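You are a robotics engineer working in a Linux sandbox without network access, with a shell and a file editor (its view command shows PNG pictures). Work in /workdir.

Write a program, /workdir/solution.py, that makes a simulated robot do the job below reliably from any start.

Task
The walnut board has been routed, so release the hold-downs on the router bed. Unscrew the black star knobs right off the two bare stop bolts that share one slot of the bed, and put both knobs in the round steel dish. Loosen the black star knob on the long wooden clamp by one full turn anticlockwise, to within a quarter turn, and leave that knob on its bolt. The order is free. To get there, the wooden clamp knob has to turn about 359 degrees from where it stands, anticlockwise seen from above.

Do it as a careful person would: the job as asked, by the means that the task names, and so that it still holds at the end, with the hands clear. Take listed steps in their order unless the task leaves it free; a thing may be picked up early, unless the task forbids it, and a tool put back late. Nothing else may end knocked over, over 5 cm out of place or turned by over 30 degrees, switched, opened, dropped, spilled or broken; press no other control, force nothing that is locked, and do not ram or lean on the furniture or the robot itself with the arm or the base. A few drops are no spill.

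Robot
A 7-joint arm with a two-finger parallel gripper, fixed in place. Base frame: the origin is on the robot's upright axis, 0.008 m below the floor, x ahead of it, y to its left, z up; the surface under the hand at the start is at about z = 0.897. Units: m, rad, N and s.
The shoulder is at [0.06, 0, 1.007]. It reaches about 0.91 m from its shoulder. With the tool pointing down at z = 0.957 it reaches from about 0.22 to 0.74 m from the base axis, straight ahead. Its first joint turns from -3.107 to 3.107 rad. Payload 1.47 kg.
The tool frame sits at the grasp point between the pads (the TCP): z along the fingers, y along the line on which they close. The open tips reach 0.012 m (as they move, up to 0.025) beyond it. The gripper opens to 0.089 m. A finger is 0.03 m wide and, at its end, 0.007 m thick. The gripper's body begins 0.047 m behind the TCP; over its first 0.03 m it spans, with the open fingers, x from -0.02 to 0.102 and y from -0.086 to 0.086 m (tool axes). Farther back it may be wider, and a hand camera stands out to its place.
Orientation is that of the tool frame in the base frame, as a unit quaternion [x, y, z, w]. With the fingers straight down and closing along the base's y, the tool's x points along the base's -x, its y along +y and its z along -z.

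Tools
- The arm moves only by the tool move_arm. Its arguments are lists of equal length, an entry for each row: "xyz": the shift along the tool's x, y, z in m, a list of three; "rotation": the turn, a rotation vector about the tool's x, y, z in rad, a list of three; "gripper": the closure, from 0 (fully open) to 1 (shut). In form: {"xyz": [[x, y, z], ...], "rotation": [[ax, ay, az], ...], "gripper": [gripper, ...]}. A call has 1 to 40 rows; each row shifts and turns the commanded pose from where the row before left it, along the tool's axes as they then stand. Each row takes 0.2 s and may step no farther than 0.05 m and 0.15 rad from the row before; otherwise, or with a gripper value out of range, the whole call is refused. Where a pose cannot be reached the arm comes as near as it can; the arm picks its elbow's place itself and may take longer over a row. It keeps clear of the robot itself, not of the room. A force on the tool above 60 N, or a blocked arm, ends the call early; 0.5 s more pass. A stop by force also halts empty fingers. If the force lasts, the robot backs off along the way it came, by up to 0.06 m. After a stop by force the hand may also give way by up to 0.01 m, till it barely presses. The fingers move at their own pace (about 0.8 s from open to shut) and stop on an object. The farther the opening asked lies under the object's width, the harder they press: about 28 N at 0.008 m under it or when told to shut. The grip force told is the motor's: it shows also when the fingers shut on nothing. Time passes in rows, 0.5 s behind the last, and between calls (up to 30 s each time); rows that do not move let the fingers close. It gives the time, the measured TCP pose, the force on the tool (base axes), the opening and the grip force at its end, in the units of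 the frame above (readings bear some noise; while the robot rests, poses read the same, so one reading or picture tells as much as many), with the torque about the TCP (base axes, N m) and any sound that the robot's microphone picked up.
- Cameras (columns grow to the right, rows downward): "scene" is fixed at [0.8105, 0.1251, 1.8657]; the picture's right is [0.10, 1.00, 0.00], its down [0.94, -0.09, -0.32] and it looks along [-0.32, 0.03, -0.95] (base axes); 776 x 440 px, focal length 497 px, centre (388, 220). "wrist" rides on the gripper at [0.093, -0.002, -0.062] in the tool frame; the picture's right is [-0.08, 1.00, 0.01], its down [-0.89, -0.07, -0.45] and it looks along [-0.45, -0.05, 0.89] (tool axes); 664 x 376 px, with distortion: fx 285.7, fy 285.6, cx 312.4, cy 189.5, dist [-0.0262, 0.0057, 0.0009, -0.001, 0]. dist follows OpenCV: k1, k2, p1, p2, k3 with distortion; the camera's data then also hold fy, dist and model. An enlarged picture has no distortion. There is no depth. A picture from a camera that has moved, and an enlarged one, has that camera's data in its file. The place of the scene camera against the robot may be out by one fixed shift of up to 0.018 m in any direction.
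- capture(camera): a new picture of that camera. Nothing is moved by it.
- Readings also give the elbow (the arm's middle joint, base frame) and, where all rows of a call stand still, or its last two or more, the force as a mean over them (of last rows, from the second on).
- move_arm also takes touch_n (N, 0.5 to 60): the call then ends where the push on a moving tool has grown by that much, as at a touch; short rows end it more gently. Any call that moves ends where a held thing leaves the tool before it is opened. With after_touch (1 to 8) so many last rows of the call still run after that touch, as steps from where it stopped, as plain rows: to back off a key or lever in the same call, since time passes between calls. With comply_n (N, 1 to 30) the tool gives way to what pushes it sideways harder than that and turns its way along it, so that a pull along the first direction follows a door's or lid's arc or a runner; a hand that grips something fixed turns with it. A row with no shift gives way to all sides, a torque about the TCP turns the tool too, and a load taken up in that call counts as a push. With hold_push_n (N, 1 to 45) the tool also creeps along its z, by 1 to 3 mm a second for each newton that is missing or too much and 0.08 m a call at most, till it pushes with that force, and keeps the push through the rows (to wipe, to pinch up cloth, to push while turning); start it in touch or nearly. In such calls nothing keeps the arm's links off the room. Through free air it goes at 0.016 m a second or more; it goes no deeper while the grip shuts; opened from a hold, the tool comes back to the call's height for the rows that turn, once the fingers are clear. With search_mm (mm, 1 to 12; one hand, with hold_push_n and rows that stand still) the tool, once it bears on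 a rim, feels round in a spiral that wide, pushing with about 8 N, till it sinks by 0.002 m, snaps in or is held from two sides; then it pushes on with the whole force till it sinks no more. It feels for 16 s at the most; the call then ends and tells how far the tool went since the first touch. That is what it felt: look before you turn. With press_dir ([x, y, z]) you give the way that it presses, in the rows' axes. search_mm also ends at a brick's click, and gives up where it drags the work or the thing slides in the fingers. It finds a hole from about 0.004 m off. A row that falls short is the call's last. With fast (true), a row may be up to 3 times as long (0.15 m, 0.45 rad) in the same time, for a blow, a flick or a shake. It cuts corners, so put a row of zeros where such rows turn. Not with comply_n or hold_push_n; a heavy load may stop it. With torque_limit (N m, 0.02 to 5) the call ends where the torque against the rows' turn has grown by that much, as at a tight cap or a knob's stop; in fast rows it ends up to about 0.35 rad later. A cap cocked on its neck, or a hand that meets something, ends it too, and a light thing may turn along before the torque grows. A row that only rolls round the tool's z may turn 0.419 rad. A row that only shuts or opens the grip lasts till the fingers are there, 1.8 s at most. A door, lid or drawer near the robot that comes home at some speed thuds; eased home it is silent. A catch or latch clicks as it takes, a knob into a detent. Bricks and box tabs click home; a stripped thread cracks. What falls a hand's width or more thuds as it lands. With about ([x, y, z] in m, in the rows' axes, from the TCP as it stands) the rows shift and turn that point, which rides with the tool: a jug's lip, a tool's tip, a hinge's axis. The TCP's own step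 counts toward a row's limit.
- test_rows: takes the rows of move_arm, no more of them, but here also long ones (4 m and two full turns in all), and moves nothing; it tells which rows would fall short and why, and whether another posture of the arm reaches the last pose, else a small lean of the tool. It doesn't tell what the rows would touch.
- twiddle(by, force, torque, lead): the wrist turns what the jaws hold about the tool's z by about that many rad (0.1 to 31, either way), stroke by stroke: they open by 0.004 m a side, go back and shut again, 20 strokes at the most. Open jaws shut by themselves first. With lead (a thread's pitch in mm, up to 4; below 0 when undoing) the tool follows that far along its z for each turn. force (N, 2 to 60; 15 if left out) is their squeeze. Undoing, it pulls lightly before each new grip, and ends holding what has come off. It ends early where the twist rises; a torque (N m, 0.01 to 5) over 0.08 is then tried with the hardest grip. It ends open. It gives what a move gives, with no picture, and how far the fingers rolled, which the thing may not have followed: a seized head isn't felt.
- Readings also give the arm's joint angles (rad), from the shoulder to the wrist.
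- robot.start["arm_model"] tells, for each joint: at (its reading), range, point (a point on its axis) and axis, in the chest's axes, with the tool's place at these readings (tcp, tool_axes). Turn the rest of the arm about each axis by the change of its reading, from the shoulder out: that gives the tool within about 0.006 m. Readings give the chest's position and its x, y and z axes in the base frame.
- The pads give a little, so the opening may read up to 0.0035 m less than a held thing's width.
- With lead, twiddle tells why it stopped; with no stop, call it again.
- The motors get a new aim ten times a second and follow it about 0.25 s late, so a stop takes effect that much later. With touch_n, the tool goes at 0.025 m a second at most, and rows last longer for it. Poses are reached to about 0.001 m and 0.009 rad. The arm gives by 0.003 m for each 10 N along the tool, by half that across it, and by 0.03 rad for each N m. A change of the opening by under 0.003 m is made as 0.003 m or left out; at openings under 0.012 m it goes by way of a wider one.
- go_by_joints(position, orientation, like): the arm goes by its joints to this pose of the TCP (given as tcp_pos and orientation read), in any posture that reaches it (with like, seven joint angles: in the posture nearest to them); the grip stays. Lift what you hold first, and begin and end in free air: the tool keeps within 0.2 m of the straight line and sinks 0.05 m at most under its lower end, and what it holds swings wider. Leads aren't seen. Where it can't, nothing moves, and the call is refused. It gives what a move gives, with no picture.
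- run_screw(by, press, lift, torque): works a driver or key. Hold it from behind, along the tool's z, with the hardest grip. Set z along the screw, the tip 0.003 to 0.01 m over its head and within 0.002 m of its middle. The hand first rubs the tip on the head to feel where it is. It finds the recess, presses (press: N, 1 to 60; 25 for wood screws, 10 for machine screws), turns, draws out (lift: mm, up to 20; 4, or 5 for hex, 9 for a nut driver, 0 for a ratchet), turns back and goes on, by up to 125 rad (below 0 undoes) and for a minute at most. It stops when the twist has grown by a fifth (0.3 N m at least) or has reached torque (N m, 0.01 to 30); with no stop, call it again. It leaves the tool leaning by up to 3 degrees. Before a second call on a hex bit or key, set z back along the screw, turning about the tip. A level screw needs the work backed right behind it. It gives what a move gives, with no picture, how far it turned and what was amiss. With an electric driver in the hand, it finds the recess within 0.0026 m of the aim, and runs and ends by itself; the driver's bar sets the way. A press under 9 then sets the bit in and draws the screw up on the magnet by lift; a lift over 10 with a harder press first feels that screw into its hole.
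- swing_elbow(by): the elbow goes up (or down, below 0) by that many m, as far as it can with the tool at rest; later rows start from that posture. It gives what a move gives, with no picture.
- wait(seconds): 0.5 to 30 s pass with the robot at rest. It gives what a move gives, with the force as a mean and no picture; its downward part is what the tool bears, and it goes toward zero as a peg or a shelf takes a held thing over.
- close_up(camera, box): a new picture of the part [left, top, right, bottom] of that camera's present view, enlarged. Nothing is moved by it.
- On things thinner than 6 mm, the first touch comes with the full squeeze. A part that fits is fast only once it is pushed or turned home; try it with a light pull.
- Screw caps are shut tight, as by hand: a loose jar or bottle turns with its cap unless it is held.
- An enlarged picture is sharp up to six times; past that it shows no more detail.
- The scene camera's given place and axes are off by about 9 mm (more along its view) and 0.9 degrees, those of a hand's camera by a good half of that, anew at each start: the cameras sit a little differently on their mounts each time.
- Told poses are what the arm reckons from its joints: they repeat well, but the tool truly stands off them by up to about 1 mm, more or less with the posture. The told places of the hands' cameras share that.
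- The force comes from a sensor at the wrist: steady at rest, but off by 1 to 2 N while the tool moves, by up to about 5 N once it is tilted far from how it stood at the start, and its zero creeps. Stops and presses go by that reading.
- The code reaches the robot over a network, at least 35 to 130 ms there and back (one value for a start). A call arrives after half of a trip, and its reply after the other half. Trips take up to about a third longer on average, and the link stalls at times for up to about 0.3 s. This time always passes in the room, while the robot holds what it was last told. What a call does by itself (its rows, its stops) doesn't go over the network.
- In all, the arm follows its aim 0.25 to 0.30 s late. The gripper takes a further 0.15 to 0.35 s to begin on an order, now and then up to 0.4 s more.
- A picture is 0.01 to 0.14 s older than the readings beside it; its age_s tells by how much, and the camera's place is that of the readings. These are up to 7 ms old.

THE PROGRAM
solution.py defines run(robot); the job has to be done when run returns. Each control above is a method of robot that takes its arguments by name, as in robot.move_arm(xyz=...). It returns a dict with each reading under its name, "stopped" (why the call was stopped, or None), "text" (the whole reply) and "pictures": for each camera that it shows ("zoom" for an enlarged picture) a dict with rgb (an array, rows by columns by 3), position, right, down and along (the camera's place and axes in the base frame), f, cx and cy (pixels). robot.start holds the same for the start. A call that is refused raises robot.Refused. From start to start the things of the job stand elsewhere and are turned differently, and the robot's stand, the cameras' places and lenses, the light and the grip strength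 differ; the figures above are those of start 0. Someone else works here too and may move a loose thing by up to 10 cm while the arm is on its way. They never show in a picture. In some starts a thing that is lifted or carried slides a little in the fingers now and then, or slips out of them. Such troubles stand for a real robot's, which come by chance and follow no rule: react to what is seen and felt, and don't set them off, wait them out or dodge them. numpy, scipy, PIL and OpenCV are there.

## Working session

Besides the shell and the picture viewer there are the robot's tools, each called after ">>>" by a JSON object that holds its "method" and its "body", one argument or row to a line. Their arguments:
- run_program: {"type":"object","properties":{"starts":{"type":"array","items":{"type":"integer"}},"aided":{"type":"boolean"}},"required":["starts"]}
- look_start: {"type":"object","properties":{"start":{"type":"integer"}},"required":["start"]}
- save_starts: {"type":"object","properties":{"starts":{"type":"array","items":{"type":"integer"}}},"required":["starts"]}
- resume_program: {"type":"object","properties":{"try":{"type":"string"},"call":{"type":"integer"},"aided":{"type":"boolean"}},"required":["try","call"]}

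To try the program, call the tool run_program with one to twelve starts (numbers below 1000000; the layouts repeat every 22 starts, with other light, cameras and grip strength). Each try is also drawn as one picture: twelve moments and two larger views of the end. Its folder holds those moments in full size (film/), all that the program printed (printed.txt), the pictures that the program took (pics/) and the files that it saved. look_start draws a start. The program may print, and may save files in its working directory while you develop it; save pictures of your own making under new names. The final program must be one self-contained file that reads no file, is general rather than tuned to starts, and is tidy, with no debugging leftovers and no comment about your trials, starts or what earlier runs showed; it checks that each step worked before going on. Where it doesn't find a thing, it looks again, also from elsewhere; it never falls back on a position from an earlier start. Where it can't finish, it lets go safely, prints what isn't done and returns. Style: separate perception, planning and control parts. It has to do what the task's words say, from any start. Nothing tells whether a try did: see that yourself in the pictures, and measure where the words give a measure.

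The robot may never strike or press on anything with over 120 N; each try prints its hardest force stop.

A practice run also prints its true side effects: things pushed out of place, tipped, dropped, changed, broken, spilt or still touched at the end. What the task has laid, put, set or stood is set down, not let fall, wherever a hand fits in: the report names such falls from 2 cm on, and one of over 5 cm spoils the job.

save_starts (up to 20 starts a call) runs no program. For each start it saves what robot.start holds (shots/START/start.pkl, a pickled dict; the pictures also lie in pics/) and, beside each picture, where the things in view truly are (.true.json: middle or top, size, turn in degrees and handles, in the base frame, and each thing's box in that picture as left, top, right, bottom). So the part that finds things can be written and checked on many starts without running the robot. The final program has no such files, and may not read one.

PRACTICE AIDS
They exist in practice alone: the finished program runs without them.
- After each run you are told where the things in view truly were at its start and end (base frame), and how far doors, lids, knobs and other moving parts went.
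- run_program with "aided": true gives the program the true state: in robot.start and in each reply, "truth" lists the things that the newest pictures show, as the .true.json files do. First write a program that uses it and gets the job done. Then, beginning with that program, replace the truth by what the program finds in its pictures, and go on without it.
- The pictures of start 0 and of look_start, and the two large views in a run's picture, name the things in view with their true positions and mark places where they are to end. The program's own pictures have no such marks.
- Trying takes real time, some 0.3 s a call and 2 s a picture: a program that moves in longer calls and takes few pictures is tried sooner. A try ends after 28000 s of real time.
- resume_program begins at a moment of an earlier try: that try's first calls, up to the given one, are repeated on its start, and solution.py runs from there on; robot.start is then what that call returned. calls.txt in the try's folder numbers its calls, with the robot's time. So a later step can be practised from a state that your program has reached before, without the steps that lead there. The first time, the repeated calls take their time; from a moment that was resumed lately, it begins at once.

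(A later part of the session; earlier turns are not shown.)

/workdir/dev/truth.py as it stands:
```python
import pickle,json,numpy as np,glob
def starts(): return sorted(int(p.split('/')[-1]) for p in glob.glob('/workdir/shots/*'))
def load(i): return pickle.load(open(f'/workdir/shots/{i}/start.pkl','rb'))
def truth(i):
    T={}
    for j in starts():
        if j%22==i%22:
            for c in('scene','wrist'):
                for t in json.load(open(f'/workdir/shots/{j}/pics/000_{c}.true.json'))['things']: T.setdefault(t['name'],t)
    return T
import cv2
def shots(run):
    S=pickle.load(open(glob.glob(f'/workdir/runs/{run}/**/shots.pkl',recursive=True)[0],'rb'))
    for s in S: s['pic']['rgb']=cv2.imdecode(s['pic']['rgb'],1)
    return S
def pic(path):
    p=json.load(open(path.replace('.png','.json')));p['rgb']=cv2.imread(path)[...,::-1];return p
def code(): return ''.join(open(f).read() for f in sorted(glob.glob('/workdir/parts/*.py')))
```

```bash
cd /workdir; cat parts/2_planning.py; cat dev/log.py; cat build.sh
```

```text
# ======================================================================
# Planning
# ======================================================================

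SHOULDER = np.array([0.06, 0.0, 1.007])
ARM_LENGTH = 0.628        # from shoulder to wrist, with some to spare
WRIST_BEHIND = 0.247      # from the TCP back to the wrist
WRIST_ASIDE = 0.076       # from the tool's axis to the wrist
WORK_RANGE = 0.85         # from the shoulder; what lies farther is no part of the job
ROLL_RANGE = 145 * DEG    # of the hand's heading, either way from straight outward
GRIP_DEPTH = 0.011        # from the TCP on to the middle of a gripped head
HOVER = 0.03              # over the gripping pose, where the fingers are clear of the knob
THREAD_PITCH = 0.054      # in knob radii


@dataclass
class Pose:
    """A pose of the hand, its jaws closing along a level line."""
    position: np.ndarray
    heading: float        # the bearing of the camera's side, counted on past half a turn
    lean: float = 0.0     # how far that side is tilted up

    @property
    def axes(self):
        ahead, cos, sin = level(self.heading), np.cos(self.lean), np.sin(self.lean)
        x, z = cos * ahead + sin * UP, sin * ahead - cos * UP
        return np.column_stack([x, np.cross(z, x), z])

    def raised(self, height):
        return replace(self, position=self.position + height * UP)

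    def at_height(self, height):
        return self.raised(height - self.position[2])

    def turned(self, pivot, angle):
        return Pose(pivot + spin(angle * UP) @ (self.position - pivot), self.heading + angle, self.lean)


@dataclass
class Sector:
    """The headings between which the hand can work on a knob."""
    first: float
    last: float
    lean: float


@dataclass
class Hold:
    """How a free knob sits in the hand."""
    radius: float
    foot: np.ndarray      # from the TCP to the ground under the knob's middle, in the tool's axes
    lean: float           # with which it was gripped

    @classmethod
    def of(cls, knob, grip):
        return cls(knob.radius, (knob.centre - knob.foot_depth * UP - grip.position) @ grip.axes, grip.lean)

    def standing_on(self, spot, heading, tilt):
        pose = Pose(spot, heading, self.lean + tilt)
        return replace(pose, position=spot - pose.axes @ self.foot)


def outward(point):
    return bearing(point - SHOULDER)


def in_reach(pose):
    fingers = pose.axes[:, 2]
    wrist = pose.position - WRIST_BEHIND * fingers - SHOULDER
    along = wrist @ fingers
    return np.hypot(along, np.linalg.norm(wrist - along * fingers) - WRIST_ASIDE) < ARM_LENGTH


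def pulled_in(pose):
    """The pose, drawn toward the robot as far as is needed to reach it."""
    while not in_reach(pose) and span(pose.position - SHOULDER) > 0.25:
        pose = replace(pose, position=pose.position - 0.005 * level(outward(pose.position)))
    return pose


def between(a, b, share):
    return Pose(a.position + share * (b.position - a.position),
                a.heading + share * (b.heading - a.heading), a.lean + share * (b.lean - a.lean))


def subdivide(poses, step, turn=0.14):
    """The way from the first pose through the others, in steps no longer than these."""
    path = []
    for a, b in zip(poses, poses[1:]):
        count = 1 + int(max(np.linalg.norm(b.position - a.position) / step,
                            np.hypot(b.heading - a.heading, b.lean - a.lean) / turn))
        path += [between(a, b, (index + 1) / count) for index in range(count)]
    return path


def plan_route(start, goal, height, crossing):
    """Up, across and down. Long ways lead over `crossing`, along the lanes that the job leaves free."""
    route = [start, goal]
    ends = np.array([start.position, goal.position])
    if span(ends[1] - ends[0]) > span(ends - crossing).max() + 0.02:
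        route.insert(1, replace(between(start, goal, 0.5), position=crossing))
    return [pulled_in(pose.at_height(max(height, pose.position[2]))) for pose in route] + [goal]


def plan_lookouts(dishes, knobs, ground, height):
    """High poses to look from: at what the scene camera hints at, then ever farther round."""
    hints = [np.mean(points, axis=0) for points in (dishes[:1], knobs[:2]) if points]
    bearings = [outward(hint) for hint in hints] or [0.0]
    onward = 1 if bearings[-1] >= bearings[0] else -1
    aims = [(outward(hint) + onward * side * DEG, span(hint - SHOULDER)) for hint in hints for side in (-8, 8)]
    aims += [(bearings[-1] + onward * side * DEG, 0.62) for side in (22, 36, 50, 14, 0, -15, -30, -45, -60)]
    aims += [(bearings[-1] + onward * side * DEG, 0.35) for side in range(-60, 61, 20)]
    for heading, distance in aims:
        radius = np.clip(distance - 0.15, 0.33, 0.43)
        lean = np.clip(30 * DEG + np.arctan2(distance - radius - 0.03, height + 0.11 - ground), 0, 48 * DEG)
        yield pulled_in(Pose(SHOULDER + radius * level(heading), heading, lean).at_height(height))


def plan_look(point, height, side, lean):
    """A pose over a point with the camera toward `side`. A leaning hand looks more steeply down."""
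    out = outward(point)
    heading = out + np.clip(wrap(side - out), -ROLL_RANGE, ROLL_RANGE)
    return pulled_in(Pose(point + height * UP - 0.1 * lean * level(heading), heading, lean))


def plan_grip(knob, heading, lean):
    """The pose that has the knob midway between the pads, and the knob's width there."""
    _, closing, fingers = Pose(knob.centre, heading, lean).axes.T
    reach = knob.outline(STAR) @ closing
    position = knob.centre + (reach.max() + reach.min()) / 2 * closing - GRIP_DEPTH * fingers
    return Pose(position, heading, lean), np.ptp(reach)


def hover(knob, heading, lean):
    return plan_grip(knob, heading, lean)[0].raised(HOVER)


def plan_sector(knob, free_side, width):
    """Upright with the camera on the free side; a far knob needs the hand leaning outward."""
    out = outward(knob.centre)
    middle = out + np.clip(wrap(free_side - out), width / 2 - ROLL_RANGE, ROLL_RANGE - width / 2)
    options = [Sector(middle - width / 2, middle + width / 2, 0.0)]
    options += [Sector(out - 38 * DEG, out + 38 * DEG, lean * DEG) for lean in range(3, 37, 3)]
    for sector in options:
        if all(in_reach(hover(knob, heading, sector.lean)) for heading in (sector.first, sector.last)):
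            return sector
    raise Trouble("the knob is out of reach")


def plan_views(knob, sector):
    """Poses that show a knob from different sides, heights and slopes."""
    first, last, lean = sector.first + 10 * DEG, sector.last, sector.lean
    views = [(0.065, first, lean), (0.065, last, lean), (0, last, lean), (0, (first + last) / 2, lean),
             (0, first, max(lean, 22 * DEG))]
    return [pulled_in(hover(knob, heading, tilt).raised(height)) for height, heading, tilt in views]


def plan_stroke(knob, sector, most):
    """An anticlockwise stroke that follows the thread, and the knob's width between the pads.

    One pad bears on one lobe and the other on two, so the knob cannot turn in the grip.
    """
    heading = sector.first + (knob.phase - TURN / 4 - sector.first) % (LOBE / 2)
    sweep = min(most, sector.last - heading)
    grip, width = plan_grip(knob, heading, sector.lean)
    angles = np.linspace(0, sweep, 2 + int(abs(sweep) / 0.135))
    return [grip.turned(knob.centre, a).raised(THREAD_PITCH * knob.radius * a / TURN) for a in angles], width


def plan_pick(knob, free_side, dish):
    """A grip on a loose knob that keeps the fingers off the dish's wall, and the knob's width."""
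    out = outward(knob.centre)
    square = knob.phase + (TURN / 4 if knob.period == LOBE else 0)
    options = []
    for heading in out + wrap(square + np.arange(0, TURN, knob.period / 2) - out):
        for lean in np.arange(0, 25, 8) * DEG:
            grip, width = plan_grip(knob, heading, lean)
            grip = grip.raised(max(0.0, 0.015 * (1 + np.sin(lean)) - knob.foot_depth))
            if abs(heading - out) < ROLL_RANGE and in_reach(grip.raised(HOVER)):
                room = np.abs(span(knob.centre + finger_backs(heading, knob.radius) - dish.centre) - dish.radius)
                options.append((merit(room.min() - 0.01, heading - free_side, lean), grip, width))
    if not options:
        raise Trouble("the knob lies out of reach")
    return max(options, key=lambda option: option[0])[1:]


def plan_set_down(hold, dish, floor, others, first, free_side):
    """The pose that stands the held knob in the dish. The first goes on the camera's side."""
    inside, radius = DISH_ROOM * dish.radius, hold.radius
    spots = level_grid(floor, inside - radius, 0.001).reshape(-1, 3)
    options = []
    for heading in outward(floor) + np.arange(-ROLL_RANGE, ROLL_RANGE, 10 * DEG):
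        fingers = spots[:, None] + finger_backs(heading, radius)
        gaps = [inside - span(spots - floor) - radius, inside - span(fingers - floor).max(1)]
        reserved = floor + (-1 if first else 1) * (radius + 0.002) * level(heading)
        for other in [knob.centre for knob in others] or [reserved]:
            gaps += [span(spots - other) - 2 * radius, span(fingers - other).min(1) - radius]
        room = np.min(gaps, axis=0)
        for tilt in np.arange(0, 25, 8) * DEG:
            pose = hold.standing_on(spots[room.argmax()], heading, tilt)
            if in_reach(pose.raised(0.05)):
                options.append((merit(room.max(), heading - free_side, tilt), pose))
    if not options:
        raise Trouble("the dish is out of reach")
    return max(options, key=lambda option: option[0])[1]


def leaves_room(knob, dish):
    """Whether a second knob fits into the dish beside this one."""
    return span(knob.centre - dish.centre) + DISH_ROOM * dish.radius > 3 * knob.radius


def finger_backs(heading, radius):
    """Points on the backs of the fingers as they let go of a knob, from the knob's middle."""
    return np.array([ahead * level(heading) + side * (radius + 0.011) * level(heading + TURN / 4)
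                     for ahead in (-0.015, 0, 0.015) for side in (-1, 1)])


def merit(room, off_free_side, tilt):
    """Enough room comes first, then an upright hand, then the camera on the free side."""
    return min(room, 0.003) - 0.01 * tilt - 0.002 * abs(wrap(off_free_side))


# ---------------- development logging ----------------
def _f(x):
    if isinstance(x, Thing): return f"[{x.centre[0]:.4f} {x.centre[1]:.4f} {x.centre[2]:.4f} R{x.radius*1e3:.1f} ph{x.phase/DEG:.0f}" + (f" tip{x.tip/DEG:.0f}]" if x.tip else "]")
    if isinstance(x, Sighting): return f"{x.score:.2f}{_f(x.thing)}"
    if isinstance(x, Sector): return f"S({x.first/DEG:.0f},{x.last/DEG:.0f},{x.lean/DEG:.0f})"
    if isinstance(x, Layout): return _f(x.stops + [x.clamp, x.dish])
    if isinstance(x, (list, tuple)): return ' '.join(map(_f, x))
    if isinstance(x, np.ndarray): return str(np.round(x, 4).tolist())
    if isinstance(x, (float, np.floating)): return f"{x:.3f}"
    if isinstance(x, Hold): return 'hold'
    return str(x)
_L = []; _A = []
def _log(*a): _L.append(f"{_A[-1].reading['time_s']:.0f} " + ' '.join(map(_f, a)))
def _wrap(owner, name, extra=lambda *a, **k: ''):
    get, put = (owner.get, owner.__setitem__) if isinstance(owner, dict) else (lambda n: getattr(owner, n, None), lambda n, v: setattr(owner, n, v))
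    f = get(name)
    if f is None: return
    def g(*a, **k):
        try: r = f(*a, **k)
        except Trouble as t:
            _log(name, 'TROUBLE', t); raise
        _log(name, r, extra(*a, **k)); return r
    put(name, g)
_init = Arm.__init__
def _i(s, robot): _A.append(s); _init(s, robot)
Arm.__init__ = _i
def _st(s, *a, **k):
    r = s.reading
    return f"p{r['tcp_pos']} e{np.round((r['tcp_pos']-s.pose.position)*1e3,1).tolist()} h{s.pose.heading/DEG:.0f} l{s.pose.lean/DEG:.0f} F{r['wrist_force']} T{r['torque'][2]} w{r['width']}/{s.opening:.4f} ff{r['finger_force']} j{r['joint angles']} {k or ''} {r['stopped'] or ''} " + ' '.join(l for l in r['text'].split('\n') if 'sound' in l or 'hear' in l)
_wrap(Arm, 'follow', _st); _wrap(Arm, 'swing_to', _st)
for _n in ('reconcile', 'spot_dishes', 'spot_knobs', 'spot_loose_knobs', 'plan_sector', 'gather'): _wrap(globals(), _n)
_wrap(Job, 'survey', lambda s: s.layout)
_wrap(Job, 'calibrate', lambda s, *a, **k: [s.layout, s.arm.mount])
_wrap(Job, 'inspect_dish', lambda s, *a: [s.layout.dish, 'stowed', s.stowed])
for _n in ('measure', 'dish_is_in_place', 'find_stray', 'stroke', 'release_and_check', 'comes_off', 'turn_knob', 'find_dish', 'loosen_clamp', 'take', 'set_down', 'let_go', 'pick_up'): _wrap(Job, _n)
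_run = run
def run(robot):
    try: _run(robot)
    finally: open('log.txt', 'w').write('\n'.join(_L))
#!/bin/bash
cd /workdir; cat parts/0_head.py parts/1_perception.py parts/2_planning.py parts/3_control.py "$@" > solution.py; python3 -c "import solution" && wc -l solution.py
```

```bash
cd /workdir; cat parts/3_control.py
```

```text
# ======================================================================
# Control
# ======================================================================

FULL_OPENING = 0.089
ROWS_PER_CALL = 40


def tool_frame(reading):
    return np.array(reading["tcp_pos"], float), Rotation.from_quat(reading["orientation"]).as_matrix()


class Arm:
    """The arm with its gripper and hand camera."""

    def __init__(self, robot):
        self.robot = robot
        self.reading = robot.start
        self.mount = np.zeros(6)
        self.opening = FULL_OPENING
        self.take_bearings()

    def take_bearings(self):
        """Go on from where the hand is. Rows are steps, so the commanded frame is kept track of."""
        self.position, self.axes = tool_frame(self.reading)
        roughly = outward(self.position) - self.reading["joint angles"][6]
        heading = roughly + wrap(bearing(self.axes[:, 1]) + TURN / 4 - roughly)
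        self.pose = Pose(self.position, heading, np.arcsin(self.axes[2, 0]))

    @property
    def height(self):
        return self.reading["tcp_pos"][2]

    @property
    def twisted(self):
        """Whether the upper arm has rolled so far that the elbow is on its way to one side."""
        return abs(self.reading["joint angles"][2]) > 0.7

    @property
    def gripping(self):
        return self.reading["width"] > self.opening + 0.003 and self.reading["finger_force"] > 5

    def row_to(self, pose):
        shift = np.round((pose.position - self.position) @ self.axes, 4)
        turn = np.round(Rotation.from_matrix(self.axes.T @ pose.axes).as_rotvec(), 4)
        self.position, self.axes, self.pose = self.position + self.axes @ shift, self.axes @ spin(turn), pose
        return shift.tolist(), turn.tolist()

    def follow(self, poses, step=0.03, **limits):
        """Go through these poses and come to rest. False if the arm stopped or fell short."""
        path = subdivide([self.pose, *poses], step) + [poses[-1]]
        for first in range(0, len(path), ROWS_PER_CALL):
            shifts, turns = zip(*[self.row_to(pose) for pose in path[first:first + ROWS_PER_CALL]])
            closure = [float(1 - self.opening / FULL_OPENING)] * len(shifts)
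            self.reading = self.robot.move_arm(xyz=list(shifts), rotation=list(turns), gripper=closure, **limits)
            position, axes = tool_frame(self.reading)
            offset, twist = position - self.position, Rotation.from_matrix(self.axes.T @ axes).as_rotvec()
            if self.reading["stopped"] or np.linalg.norm(offset) > 0.009 or np.linalg.norm(twist) > 4 * DEG:
                self.take_bearings()
                return False
        if not self.gripping:
            self.position, self.axes = self.position + offset / 4, self.axes @ spin(twist / 4)
        return True

    def move(self, *poses, **options):
        if not self.follow(poses, **options):
            raise Trouble(f"a move failed ({self.reading['stopped'] or 'it fell short'})")

    def swing_to(self, pose):
        """Go through free air by the joints, into the posture that has the elbow on top."""
        out = outward(pose.position)
        try:
            self.reading = self.robot.go_by_joints(
                position=pose.position.tolist(), orientation=Rotation.from_matrix(pose.axes).as_quat().tolist(),
                like=[out, 0.0, 0.0, 2.0, 0.0, 1.0, float(out - pose.heading)])
        except self.robot.Refused:
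            self.follow([pose])
        self.take_bearings()

    def feel_down(self, depth, force):
        """Sink until the hand or its load bears on something. False if it met nothing."""
        return not self.follow([self.pose.raised(-depth)], step=0.003, touch_n=force)

    def open_to(self, opening):
        self.opening = min(opening, FULL_OPENING)
        self.follow([self.pose])

    def grip(self, pose, width):
        """Come down round a knob of this width and close on it. False if it is not in the grip."""
        self.opening = width + 0.018
        self.move(pose.raised(HOVER))
        if self.follow([pose], step=0.005, touch_n=8):
            self.open_to(width - 0.012)
        return self.gripping

    def view(self):
        return View(self.robot.capture(camera="wrist")["pictures"]["wrist"], self.mount)

    def close_view(self, point, extent=0.055):
        """An enlarged picture of what lies around this point."""
        position, axes = tool_frame(self.robot.start)
        camera = View(self.robot.start["pictures"]["wrist"], self.mount)
        as_at_start = position + axes @ self.axes.T @ (point - self.position)
        half = min(extent * camera.focal[0] / np.linalg.norm(as_at_start - camera.eye), camera.size[1] / 2 - 1)
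        pixel = np.clip(camera.project(as_at_start)[0], half, camera.size - 1 - half)
        box = [int(edge) for edge in (*(pixel - half), *(pixel + half))]
        return View(self.robot.close_up(camera="wrist", box=box)["pictures"]["zoom"], self.mount)


class Job:
    """The steps of the job, and what is known about the bed so far."""

    def __init__(self, robot):
        self.robot = robot
        self.arm = Arm(robot)
        self.layout = None
        self.calibrated = False
        self.stowed = []      # the knobs last seen in the dish

    # ---- getting about

    @property
    def bed(self):
        return bed_height(self.layout.stops[0])

    @property
    def dish_floor(self):
        rim = self.layout.dish.centre
        return rim - (1 - DISH_FLOOR) * (rim[2] - self.bed) * UP

    @property
    def clamp_side(self):
        """The bearing across the slot toward the clamp. Nothing tall stands between the hold-downs."""
        near, far = (stop.centre for stop in self.layout.stops)
        slot = bearing(far - near)
        return slot + np.sign(wrap(bearing(self.layout.clamp.centre - near) - slot)) * TURN / 4

    def stop_side(self, point):
        return bearing(self.layout.stops[0].centre + 0.05 * level(self.clamp_side) - point)

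    def travel(self, goal, height=None):
        arm = self.arm
        route = plan_route(arm.pose, goal, height or self.layout.clamp.centre[2] + 0.07, self.layout.stops[0].centre)
        if arm.twisted and not arm.gripping:
            arm.move(route[0])
            arm.swing_to(route[0])
        arm.move(*route)

    def look_down(self, point, height, aside, lean=18):
        """Put the hand over a point, its camera turned by `aside` degrees from the stop bolts."""
        self.travel(plan_look(point, height, self.stop_side(point) + aside * DEG, lean * DEG))

    def let_go(self):
        """Set down whatever is held, open the fingers and lift the hand clear."""
        arm = self.arm
        if arm.gripping:
            arm.feel_down(max(arm.height - self.bed - 0.02, 0.005), 4)
        arm.open_to(max(arm.reading["width"] + 0.008, arm.opening))
        arm.follow([pulled_in(arm.pose.raised(HOVER)), pulled_in(arm.pose.raised(0.08))])
        arm.open_to(FULL_OPENING)

    # ---- finding things

    def survey(self):
        """Find the three knobs and the dish from high above the bed."""
        arm = self.arm
        ground = np.append(SHOULDER[:2], arm.height - 0.24)
        scene = View(self.robot.start["pictures"]["scene"])
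        hints = [[s.thing.centre for s in spot(scene, ground, WORK_RANGE) if s.score > GOOD_MATCH]
                 for spot in (spot_dishes, spot_knobs)]
        arm.move(pulled_in(arm.pose.raised(0.08)))
        views, knobs, dishes = [], [], []
        for lookout in plan_lookouts(*hints, ground[2], arm.height):
            arm.swing_to(lookout)
            views.append(arm.view())
            below = np.append(lookout.position[:2], ground[2])
            for found, spot in ((knobs, spot_knobs), (dishes, spot_dishes)):
                found += [s for s in spot(views[-1], below, 0.45) if span(s.thing.centre - SHOULDER) < WORK_RANGE]
            self.layout = identify(views, gather(knobs, KNOB_RADII), gather(dishes, DISH_RADII))
            if self.layout:
                return
        raise Trouble("the three knobs and the dish were not all found")

    def sight_all_round(self, knob, tips):
        """Sightings of a knob from close by and from several sides."""
        arm = self.arm
        arm.opening = FULL_OPENING
        sector = plan_sector(knob, self.clamp_side, 150 * DEG)
        self.travel(plan_views(knob, sector)[0])
        views, sightings = [], []
        for index in range(len(plan_views(knob, sector))):
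            arm.move(plan_views(knob, sector)[index])
            views.append(arm.close_view(knob.centre))
            lying = [all_turns(resized(replace(knob, tip=tip), 0.85, 1.18)) for tip in tips]
            sightings += best_first(s for guesses in lying for s in fit_knobs(views[-1], guesses, 0.025))[:1]
            if sightings:
                knob = locate(sightings, *CLOSE_ERRORS)[0] if len(sightings) > 1 else sightings[0].thing
        sightings = reconcile(views, sightings)
        if len(sightings) < 3:
            raise Trouble("the knob was not seen from close by")
        return sightings

    def calibrate(self):
        """Learn from one knob how the hand camera really sits, and the size of the knobs."""
        surveyed = self.layout.stops[0]
        knob, mount, misfit = locate(self.sight_all_round(surveyed, [0.0]), *CLOSE_ERRORS, MOUNT_ERRORS)
        if misfit > 6:
            raise Trouble("the close views of the knob disagree")
        self.arm.mount = mount
        self.layout = self.layout.corrected(knob.centre - surveyed.centre, knob.radius)

    def measure(self, knob, tips=(0.0,)):
        knob, _, misfit = locate(self.sight_all_round(knob, tips), *CLOSE_ERRORS)
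        if misfit > 10:
            raise Trouble("the close views of the knob disagree")
        return knob

    def find_dish(self):
        """Find the dish anew, since it may have been moved. The hand ends looking into it."""
        def sight(dish, *look):
            self.look_down(dish.centre, *look)
            return spot_dishes(self.arm.view(), dish.centre, 0.16, dish.radius * np.geomspace(0.88, 1.13, 11))[:1]

        for height, aside, lean in ((0.1, 15, 0), (0.22, 30, 18), (0.22, -20, 0), (0.3, 0, 18)):
            sightings = sight(self.layout.dish, height, aside, lean)
            if sightings:
                sightings += sight(sightings[0].thing, 0.12, aside - 45)
            if len(sightings) == 2:
                dish, _, misfit = locate(sightings, 0.001, 0.002)
                if misfit < 2.5 and DISH_RADII[0] < dish.radius < DISH_RADII[1]:
                    self.layout.dish = dish
                    return
        raise Trouble("the dish was not found")

    def inspect_dish(self, expected):
        """See where the dish is and which knobs lie in it."""
        self.find_dish()
        dish, floor, sightings = self.layout.dish, self.dish_floor, []
        for aside in (-30, 25, -80):
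            if len(distinct(s.thing for s in best_first(sightings))) < expected:
                self.look_down(dish.centre, 0.12, aside)
                view = self.arm.close_view(floor, dish.radius + 0.015)
                sightings += spot_loose_knobs(view, floor, dish.radius - 0.01, self.layout.clamp.radius)
        self.stowed = distinct(s.thing for s in best_first(sightings))

    def dish_is_in_place(self):
        dish = self.layout.dish
        found = spot_dishes(self.arm.view(), dish.centre, 0.13, [dish.radius], least=0.2)
        return bool(found) and span(found[0].thing.centre - dish.centre) < 0.007

    def find_stray(self, lost_at, on_bolts):
        """Search for a knob that is neither in the dish nor one of those still on their bolts."""
        layout = self.layout
        places = [lost_at, layout.dish.centre, *(stop.centre for stop in layout.stops)]
        for (height, aside), place in product(((0.2, 0), (0.3, -70)), places):
            ground = np.append(place[:2], self.bed)
            self.look_down(ground, height, aside)
            for sighting in spot_loose_knobs(self.arm.view(), ground, height, layout.clamp.radius):
                knob = sighting.sized(layout.clamp.radius)
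                if not layout.in_dish(knob) and all(span(knob.centre - k.centre) > k.radius for k in on_bolts):
                    return knob
        raise Trouble("the knob is to be seen neither in the dish nor on the bed")

    # ---- turning knobs

    def stroke(self, knob, sector, most):
        """Grip the knob and turn it anticlockwise. Returns it as it should now stand."""
        (grip, *path), width = plan_stroke(knob, sector, most)
        if not self.arm.grip(grip, width):
            return knob
        self.arm.follow(path, torque_limit=1.5)
        turn = self.arm.pose.heading - grip.heading
        rise = THREAD_PITCH * knob.radius * turn / TURN
        return replace(knob, centre=knob.centre + rise * UP, phase=knob.phase + turn)

    def comes_off(self):
        """Try the gripped knob with a light pull."""
        arm = self.arm
        seated, height = arm.pose, arm.height
        arm.follow([seated.raised(0.004)], step=0.002)
        free = arm.gripping and arm.height - height > 0.002 and arm.reading["wrist_force"][2] > -5
        arm.follow([seated])
        return free

    def release_and_check(self, expected):
        """Let go of a knob and see how it stands. It may have lagged behind the hand."""
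        arm = self.arm
        was_gripped = arm.gripping
        arm.open_to(2 * expected.radius + 0.015)
        arm.move(pulled_in(arm.pose.raised(HOVER)))
        found = fit_knobs(arm.close_view(expected.centre), all_turns([expected]), 0.01)
        if was_gripped and found and span(found[0].thing.centre - expected.centre) < 0.004:
            seen = replace(expected, phase=found[0].thing.phase)
        else:
            seen = self.measure(expected)
        lag = (expected.phase - seen.phase + 7 * DEG) % LOBE - 7 * DEG
        return replace(seen, phase=expected.phase - lag)

    def turn_knob(self, knob, angle, sweep, until_free=False):
        """Turn a knob anticlockwise in strokes of up to `sweep`, counting its turn on the knob itself."""
        sector = plan_sector(knob, self.clamp_side, min(sweep + 38 * DEG, 150 * DEG))
        goal, stalls = knob.phase + angle, 0
        while knob.phase < goal - 8 * DEG:
            turned = self.stroke(knob, sector, min(sweep, goal - knob.phase))
            if until_free and self.comes_off():
                return turned
            turned = self.release_and_check(turned)
            stalls += turned.phase < knob.phase + 5 * DEG
            if stalls > 3:
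                raise Trouble("the knob does not turn")
            knob = turned
        return knob

    def loosen_clamp(self):
        self.turn_knob(self.measure(self.layout.clamp), TURN, 60 * DEG)

    # ---- carrying knobs

    def take(self, knob):
        """Get a knob into the hand, off its bolt or from wherever it lies."""
        arm = self.arm
        if knob.tip == 0 and knob.centre[2] > self.bed + knob.radius and not self.layout.in_dish(knob):
            knob = self.turn_knob(knob, 10 * TURN, 2 * LOBE, until_free=True)
        else:
            grip, width = plan_pick(knob, self.stop_side(knob.centre), self.layout.dish)
            self.travel(grip.raised(HOVER))
            arm.grip(grip, width)
        if not arm.gripping:
            raise Trouble("the knob did not come into the hand")
        hold = Hold.of(knob, arm.pose)
        arm.move(arm.pose.raised(HOVER), step=0.005, touch_n=10)
        return hold

    def set_down(self, hold, already_in):
        """Carry the held knob to the dish, a little over the rim, and stand it on the floor."""
        arm = self.arm
        for _ in range(4):
            dish, floor = self.layout.dish, self.dish_floor
            goal = plan_set_down(hold, dish, floor, self.stowed, not already_in, self.stop_side(floor))
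            depth = dish.centre[2] - floor[2] + 0.02
            above = goal.raised(depth)
            self.travel(above, above.position[2])
            if not arm.gripping:
                raise Trouble("the knob slipped out")
            if self.dish_is_in_place():
                touched = arm.feel_down(depth + 0.007, 3)
                if touched and arm.height < goal.position[2] + 0.013:
                    arm.open_to(arm.reading["width"] + 0.008)
                    arm.move(above)
                    return
                arm.move(above)
            self.inspect_dish(already_in)
        raise Trouble("the knob found no footing in the dish")

    def clear_stop(self, index):
        """Bring the knob of a stop bolt into the dish, fetching it again if it goes astray."""
        layout = self.layout
        if not self.stowed:
            self.find_dish()
        knob, tips = layout.stops[index], [0.0]
        for _ in range(6):
            try:
                self.set_down(self.take(self.measure(knob, tips)), index)
            except Trouble as trouble:
                print(f"Looking for the knob again: {trouble}.")
                self.let_go()
            lost_at, tips = self.arm.position, RESTING_TIPS
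            self.arm.opening = FULL_OPENING
            self.inspect_dish(index + 1)
            if len(self.stowed) <= index:
                knob = self.find_stray(lost_at, [layout.clamp, *layout.stops[index + 1:]])
            elif index == 0 and not leaves_room(self.stowed[0], layout.dish):
                knob = self.stowed.pop(0)
            else:
                return
        raise Trouble("the knob did not end up in the dish")


def run(robot):
    job = Job(robot)

    def attempt(what, *steps):
        try:
            for step in steps:
                step()
            return True
        except (Trouble, robot.Refused) as trouble:
            print(f"Not done: {what}: {trouble}.")
            job.let_go()
            return False

    if attempt("releasing any of the hold-downs", job.survey, job.calibrate):
        done = [attempt("loosening the clamp's knob by one turn", job.loosen_clamp),
                attempt("putting the first stop knob in the dish", lambda: job.clear_stop(0)),
                attempt("putting the second stop knob in the dish", lambda: job.clear_stop(1))]
        if all(done):
            print("Done: the clamp is loosened by one turn and both stop knobs are in the dish.")
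```

```bash
cd /workdir; awk '$1>=346 && $1<=366' runs/015_start56/log.txt | cut -c1-230; echo; awk '$1>=575' runs/015_start56/log.txt | cut -c1-230; tail -22 runs/015_start56/calls.txt | cut -c1-200
```

```text
346 follow True p[0.4338, 0.0441, 0.8762] e[0.1, -0.5, 0.1] h148 l0 F[-0.4, -3.6, 0.1] T0.0 w0.0496/0.0364 ff27.7 j[-0.567, -0.225, 0.681, 2.508, 0.188, 0.822, -2.616]   
346 comes_off True 
346 turn_knob [0.4344 0.0458 0.8651 R25.6 ph1606] 
349 follow True p[0.4337, 0.0447, 0.9064] e[0.0, 0.1, 0.3] h148 l0 F[-0.5, -0.9, -0.6] T0.0 w0.0496/0.0364 ff27.8 j[-0.546, -0.29, 0.646, 2.464, 0.215, 0.925, -2.639] {'step': 0.005, 'touch_n': 10}  
349 take hold 
352 follow True p[0.3114, -0.1005, 0.9205] e[-0.2, 0.6, 0.5] h57 l0 F[0.1, -0.9, -0.4] T0.0 w0.0496/0.0364 ff27.7 j[-0.941, -0.764, 0.525, 2.738, 0.386, 1.129, -1.719]   
352 spot_dishes 0.53[0.2978 -0.1250 0.8721 R68.8 ph0] 
352 dish_is_in_place True 
357 follow False p[0.3118, -0.1012, 0.8662] e[0.0, 0.0, 0.0] h57 l-0 F[-0.7, 0.0, 0.9] T0.0 w0.0496/0.0364 ff27.9 j[-0.93, -0.661, 0.592, 2.847, 0.443, 0.913, -1.724] {'step': 0.003, 'touch_n': 3} stopped in row 21: the force on t
358 follow True p[0.3118, -0.1012, 0.8662] e[0.0, 0.0, 0.0] h57 l-0 F[-0.4, -0.4, -0.1] T0.0 w0.058/0.0576 ff0.1 j[-0.93, -0.661, 0.592, 2.847, 0.443, 0.913, -1.724]   
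360 follow True p[0.3117, -0.1008, 0.9207] e[0.1, 0.3, 0.7] h57 l0 F[-0.2, -0.3, -0.1] T-0.01 w0.058/0.0576 ff0.1 j[-0.923, -0.759, 0.503, 2.742, 0.377, 1.122, -1.705]   
360 set_down None 
362 follow True p[0.2978, -0.1261, 0.972] e[0.0, -0.3, -0.1] h74 l0 F[-0.1, -0.6, 0.3] T-0.01 w0.0888/0.0890 ff0.1 j[-0.443, -0.726, -0.038, 2.639, -0.024, 1.229, -1.754]   
362 spot_dishes 0.67[0.2970 -0.1258 0.8721 R69.1 ph0] 
365 follow True p[0.2692, -0.1408, 0.9917] e[-0.3, 0.2, -0.4] h29 l18 F[0.2, -0.8, 0.3] T0.04 w0.0888/0.0890 ff0.0 j[-0.356, -0.991, -0.386, 2.726, -0.044, 1.229, -1.093]   
365 spot_dishes 0.68[0.2982 -0.1258 0.8721 R69.8 ph0] 
365 find_dish None 
366 follow True p[0.27, -0.1418, 0.9919] e[-0.1, -0.6, 0.2] h29 l18 F[0.3, -1.0, 0.0] T0.05 w0.0888/0.0890 ff0.0 j[-0.356, -0.988, -0.387, 2.724, -0.044, 1.227, -1.094]   
366 spot_loose_knobs 0.73[0.3149 -0.0995 0.8577 R26.3 ph39 tip180] 0.72[0.3149 -0.0995 0.8577 R26.3 ph3] 0.52[0.3151 -0.1001 0.8577 R25.9 ph292 tip29] 
366 inspect_dish None [0.2975 -0.1260 0.8717 R69.7 ph0] stowed [0.3149 -0.0995 0.8577 R26.3 ph39 tip180]
366 plan_sector S(1,151,0) 

576 follow True p[0.5689, 0.0556, 0.879] e[-0.1, -0.3, -1.1] h151 l0 F[0.5, -2.7, -2.1] T0.0 w0.0496/0.0364 ff27.4 j[-0.948, 0.552, 1.196, 1.976, -0.607, 1.035, -2.108] {'step': 0.002}  
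577 follow True p[0.5692, 0.0553, 0.8761] e[0.2, -0.6, -0.0] h151 l0 F[1.4, -3.2, -0.6] T0.01 w0.0496/0.0364 ff28.5 j[-0.942, 0.555, 1.189, 1.979, -0.613, 1.028, -2.105]   
577 comes_off True 
577 turn_knob [0.5683 0.0547 0.8651 R25.6 ph1645] 
579 follow True p[0.5689, 0.0557, 0.9062] e[-0.1, -0.2, 0.1] h151 l0 F[-0.3, -0.5, -0.1] T0.0 w0.0496/0.0364 ff27.9 j[-0.981, 0.511, 1.244, 1.946, -0.555, 1.087, -2.136] {'step': 0.005, 'touch_n': 10}  
579 take hold 
584 follow True p[0.2839, -0.148, 0.9191] e[-0.8, 0.8, -0.5] h57 l0 F[-1.0, -0.4, 0.1] T0.0 w0.0492/0.0364 ff27.9 j[-2.765, 1.023, 2.307, 2.714, -0.709, 1.332, -0.937]   
584 spot_dishes 0.39[0.2983 -0.1260 0.8717 R69.1 ph0] 
584 dish_is_in_place True 
588 follow False p[0.2847, -0.1484, 0.8655] e[0.0, 0.0, 0.0] h57 l0 F[-0.2, -0.2, 0.5] T-0.01 w0.0492/0.0364 ff27.9 j[-2.758, 0.953, 2.157, 2.805, -0.833, 1.162, -0.915] {'step': 0.003, 'touch_n': 3} stopped in row 21: the force o
590 follow True p[0.2847, -0.1484, 0.8655] e[0.0, 0.0, 0.0] h57 l0 F[-0.1, -0.3, -0.1] T0.0 w0.0569/0.0572 ff0.0 j[-2.758, 0.955, 2.157, 2.805, -0.833, 1.162, -0.915]   
591 follow True p[0.285, -0.1488, 0.9201] e[0.3, -0.0, 0.5] h57 l0 F[-0.6, -0.4, 0.2] T-0.01 w0.0569/0.0572 ff0.0 j[-2.759, 1.021, 2.306, 2.709, -0.709, 1.332, -0.937]   
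591 set_down None 
592 follow True p[0.2848, -0.1488, 0.9717] e[0.1, -0.0, 0.0] h57 l0 F[-0.6, -0.1, 0.0] T-0.01 w0.0888/0.0890 ff0.1 j[-2.69, 1.077, 2.386, 2.588, -0.649, 1.503, -0.909]   
598 swing_to None p[0.2848, -0.1492, 0.9717] e[0.0, 0.0, 0.0] h57 l0 F[-0.2, -0.7, 0.5] T-0.01 w0.0888/0.0890 ff0.0 j[-0.555, -0.723, -0.024, 2.637, -0.017, 1.229, -1.567]   heard: thud, thud, thud, thud
600 follow True p[0.2978, -0.1259, 0.9714] e[0.3, 0.1, -0.3] h74 l0 F[-0.4, -0.4, 0.5] T0.0 w0.0888/0.0890 ff0.0 j[-0.412, -0.733, -0.059, 2.644, -0.045, 1.225, -1.731]   
600 spot_dishes  
602 follow True p[0.2963, -0.1575, 1.0917] e[-0.7, -0.1, -0.0] h89 l18 F[-0.8, -0.5, 0.3] T-0.04 w0.0888/0.0890 ff0.1 j[-0.295, -0.539, -0.36, 2.143, 0.082, 1.674, -2.143]   
602 spot_dishes  
605 follow True p[0.2974, -0.1257, 1.092] e[-0.1, 0.3, 0.3] h39 l0 F[-0.9, -0.2, 0.1] T0.0 w0.0888/0.0890 ff0.1 j[-0.553, -0.71, 0.04, 2.288, 0.03, 1.562, -1.201]   
605 spot_dishes  
607 follow True p[0.2808, -0.1523, 1.1713] e[-0.6, 0.6, -0.4] h59 l18 F[-0.2, -0.6, 0.2] T-0.01 w0.0888/0.0890 ff0.2 j[-0.442, -0.623, -0.267, 2.004, 0.157, 1.777, -1.656]   
607 spot_dishes  
607 find_dish TROUBLE the dish was not found
607 inspect_dish TROUBLE the dish was not found
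608 follow True p[0.2808, -0.1523, 1.1713] e[-0.6, 0.6, -0.4] h59 l18 F[-0.3, -0.3, 0.5] T-0.01 w0.0888/0.0890 ff0.0 j[-0.442, -0.623, -0.267, 2.004, 0.157, 1.777, -1.656]   
610 follow True p[0.281, -0.1525, 1.2518] e[-0.4, 0.4, 0.1] h59 l18 F[-0.4, -0.4, 0.1] T-0.02 w0.0888/0.0890 ff0.1 j[-0.394, -0.49, -0.302, 1.658, 0.195, 1.988, -1.613]   
611 follow True p[0.2811, -0.1525, 1.2515] e[-0.3, 0.4, -0.2] h59 l18 F[-0.3, -0.4, 0.1] T-0.01 w0.0888/0.0890 ff0.1 j[-0.396, -0.49, -0.302, 1.66, 0.195, 1.988, -1.613]   
611 let_go None 
305 574.5 s move_arm
306 576.0 s move_arm
307 577.0 s move_arm
308 579.2 s move_arm
309 583.5 s move_arm
310 583.5 s capture
311 588.3 s move_arm
312 589.9 s move_arm
313 591.1 s move_arm
314 592.3 s move_arm
315 597.8 s go_by_joints
316 599.6 s move_arm
317 599.7 s capture
318 602.0 s move_arm
319 602.1 s capture
320 604.8 s move_arm
321 604.9 s capture
322 607.0 s move_arm
323 607.0 s capture
324 608.1 s move_arm
325 609.7 s move_arm
326 610.8 s move_arm
```

View /workdir/runs/015_start56/film.png

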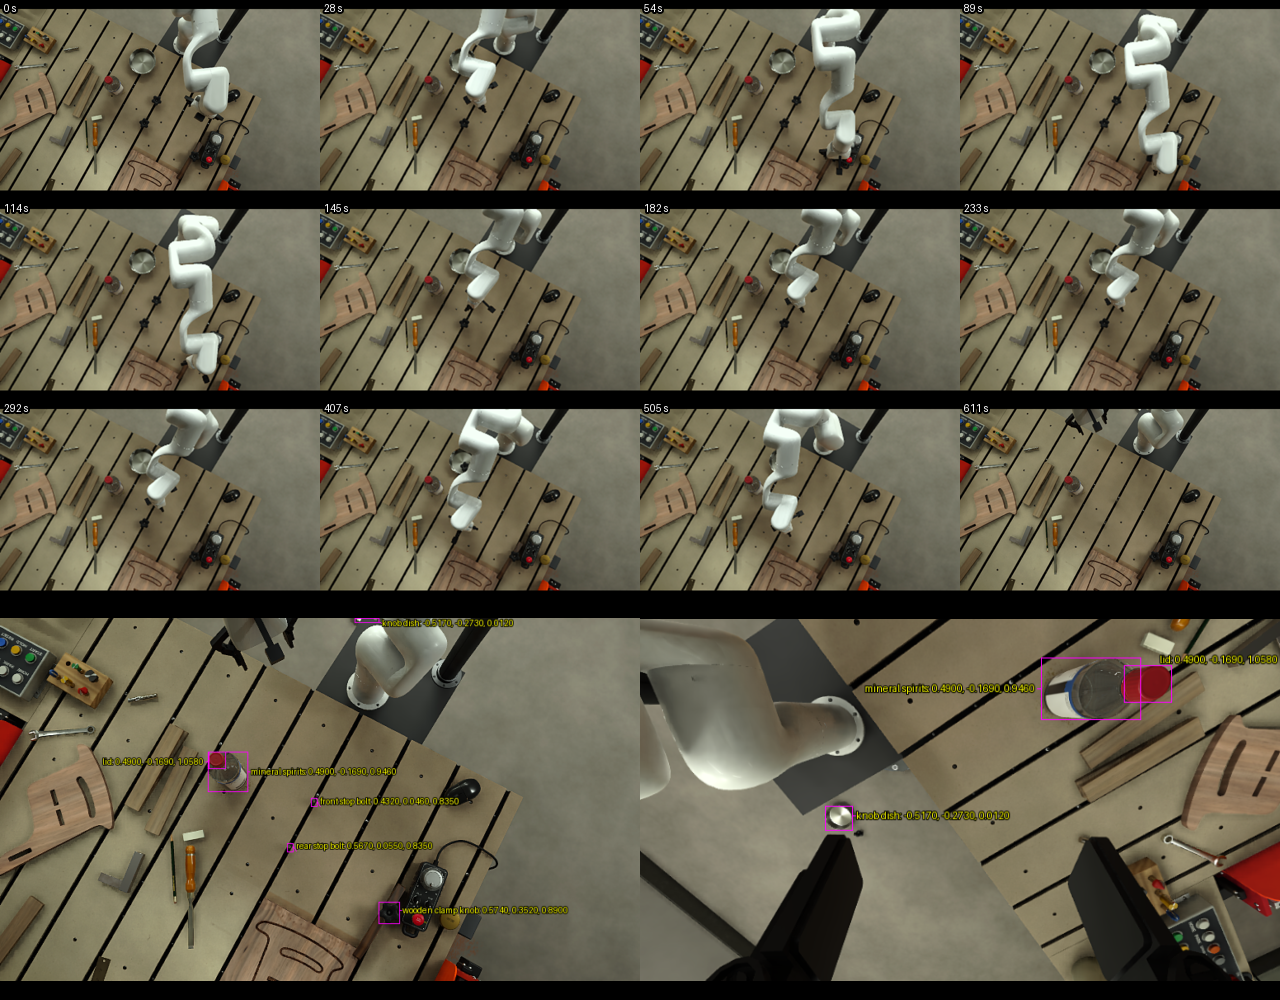

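```bash
cd /workdir; grep -n "swing_elbow" -r dev/*.py runs/*/calls.txt | head; grep "torque_limit" runs/015_start56/log.txt | sed -E 's/.* h([0-9-]+) l([0-9-]+) .* j(\[[^]]*\]).*/\1 \2 \3/'; cat dev/x1.py | head -60; cat dev/fk.py
```

```text
135 0 [0.323, 0.599, 0.375, 1.435, -0.227, 1.15, -1.634]
123 0 [0.365, 0.593, 0.319, 1.428, -0.195, 1.154, -1.435]
112 0 [0.37, 0.595, 0.311, 1.426, -0.19, 1.155, -1.241]
135 0 [0.312, 0.614, 0.396, 1.412, -0.246, 1.164, -1.621]
124 0 [0.351, 0.607, 0.342, 1.408, -0.211, 1.164, -1.447]
111 0 [0.361, 0.6, 0.326, 1.415, -0.202, 1.157, -1.229]
150 0 [-0.044, -0.168, 0.162, 2.52, 0.04, 0.789, -2.529]
150 0 [-0.136, -0.171, 0.255, 2.52, 0.058, 0.791, -2.536]
149 0 [-0.199, -0.176, 0.318, 2.52, 0.073, 0.791, -2.531]
150 0 [-0.225, -0.18, 0.342, 2.519, 0.087, 0.796, -2.562]
149 0 [-0.291, -0.182, 0.408, 2.512, 0.099, 0.803, -2.566]
150 0 [-0.339, -0.19, 0.457, 2.513, 0.113, 0.805, -2.581]
149 0 [-0.347, -0.192, 0.464, 2.517, 0.117, 0.799, -2.578]
149 0 [-0.379, -0.197, 0.496, 2.517, 0.127, 0.805, -2.585]
148 0 [-0.483, -0.215, 0.599, 2.517, 0.162, 0.806, -2.597]
148 0 [-0.531, -0.22, 0.648, 2.512, 0.178, 0.813, -2.599]
148 0 [-0.569, -0.225, 0.682, 2.508, 0.188, 0.82, -2.62]
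151 0 [-0.422, 0.29, 0.565, 2.019, -0.201, 0.883, -2.381]
151 0 [-0.49, 0.307, 0.641, 2.012, -0.237, 0.892, -2.36]
151 0 [-0.545, 0.323, 0.703, 2.005, -0.269, 0.906, -2.34]
150 0 [-0.627, 0.342, 0.791, 2.007, -0.304, 0.913, -2.295]
150 0 [-0.684, 0.365, 0.857, 2.005, -0.349, 0.922, -2.264]
150 0 [-0.731, 0.389, 0.915, 1.998, -0.387, 0.937, -2.239]
151 0 [-0.799, 0.428, 0.995, 1.991, -0.44, 0.953, -2.213]
150 0 [-0.853, 0.461, 1.061, 1.993, -0.489, 0.97, -2.171]
150 0 [-0.892, 0.49, 1.112, 1.991, -0.536, 0.984, -2.136]
151 0 [-0.923, 0.532, 1.159, 1.981, -0.581, 1.011, -2.117]
151 0 [-0.941, 0.557, 1.189, 1.977, -0.614, 1.028, -2.105]

def run(robot):
    arm=Arm(robot);arm.opening=0.0341
    def show():
        T={t['name']:t for c in('scene','wrist') for t in robot.capture(camera=c)['truth']}
        print(arm.reading['time_s'],arm.reading['tcp_pos'],arm.reading['width'],[T[n] for n in('front stop knob',) if n in T],arm.reading['stopped'])
    arm.move(Pose(np.array([0.61,-0.02,0.95]),10*DEG))
    arm.reading = robot.go_by_joints(position=arm.reading['tcp_pos'], orientation=arm.reading['orientation'], like=[0,0,0,2,0,1,-0.2])
    print(arm.reading['time_s'],arm.reading['joint angles'])
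    arm.take_bearings()
    arm.move(Pose(np.array([0.61,-0.02,0.905]),0*DEG,80*DEG))
    arm.open_to(0.089)
    arm.move(Pose(np.array([0.61,-0.02,0.96]),60*DEG));show()
from truth import *
exec(code())
from scipy.optimize import least_squares
m=load(0)['arm_model'];P=np.array(m['point']);A=np.array(m['axis']);q0=np.array(m['at'])
def fk(q):
    p=np.array(m['tcp']);R=np.array(m['tool_axes']).T
    for i in range(6,-1,-1):
        S=spin(A[i]*(q[i]-q0[i]));p=P[i]+S@(p-P[i]);R=S@R
    return p+[0,0,1.007],R
def ik(pose,like):
    def f(q):
        p,R=fk(q);return np.r_[p-pose.position,0.3*Rotation.from_matrix(R@pose.axes.T).as_rotvec(),0.002*(q-like)]
    return least_squares(f,like).x
if __name__=='__main__':
  W=[]
  for i in starts():
    s=load(i);q=np.array(s['joint angles']);p=np.array(s['tcp_pos'])+0.08*UP
    qa=ik(Pose(p,np.pi),q);T=truth(i)
    L=next(plan_lookouts([np.array(T['knob dish']['centre'])],[],p[2]-0.32,p[2]))
    qb=ik(L,np.array([L.heading,-0.8,0,2.5,0,0.5,0]))
    X=np.array([fk(qa+t*(qb-qa))[0] for t in np.linspace(0,1,30)])
    W.append((round(X[:,2].min()-p[2],3),round(span(X-SHOULDER).max(),2),i,np.round(qb,2).tolist()))
  for w in sorted(W)[:6]+sorted(W,key=lambda w:-w[1])[:4]: print(w)
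  for q in([1.401, 0.394, -1.176, 1.881, 0.405, 1.134, -0.375],[1.061, 0.227, -0.756, 1.904, 0.175, 1.077, -2.662],[1.229, 0.4, -0.965, 1.969, 0.396, 0.974, -1.602],[2.206, -0.475, -1.998, 1.58, -0.442, 1.374, -1.087],[1.655, 0.237, -1.292, 2.346, 0.646, 0.415, -0.59]):
    qa=np.array(q);p,R=fk(qa);pose=Pose(p,bearing(R[:,0]),np.arcsin(R[2,0]));o=outward(p)
    qb=ik(pose,np.array([o,0,0,2,0,1,o-pose.heading]))
    X=np.array([fk(qa+t*(qb-qa))[0] for t in np.linspace(0,1,30)])-p
    print(np.round(qb,2),span(X).max().round(3),X[:,2].min().round(3),X[:,2].max().round(3))
```

```bash
cd /workdir; cat > dev/x1.py <<'EOF'

def run(robot):
    r=robot.start
    print(r['time_s'],r['tcp_pos'],r['joint angles'],r['elbow'])
    for by in (0.02,0.2,0.2,-0.03,0.2):
        try:
            r=robot.swing_elbow(by=by)
            print(by,r['time_s'],r['tcp_pos'],r['joint angles'],r['elbow'],r['stopped'],r['text'][:150] if by==0.2 else '')
        except robot.Refused as e: print(by,'refused',e)
EOF
./build.sh dev/x1.py
```

```text
1032 solution.py
```

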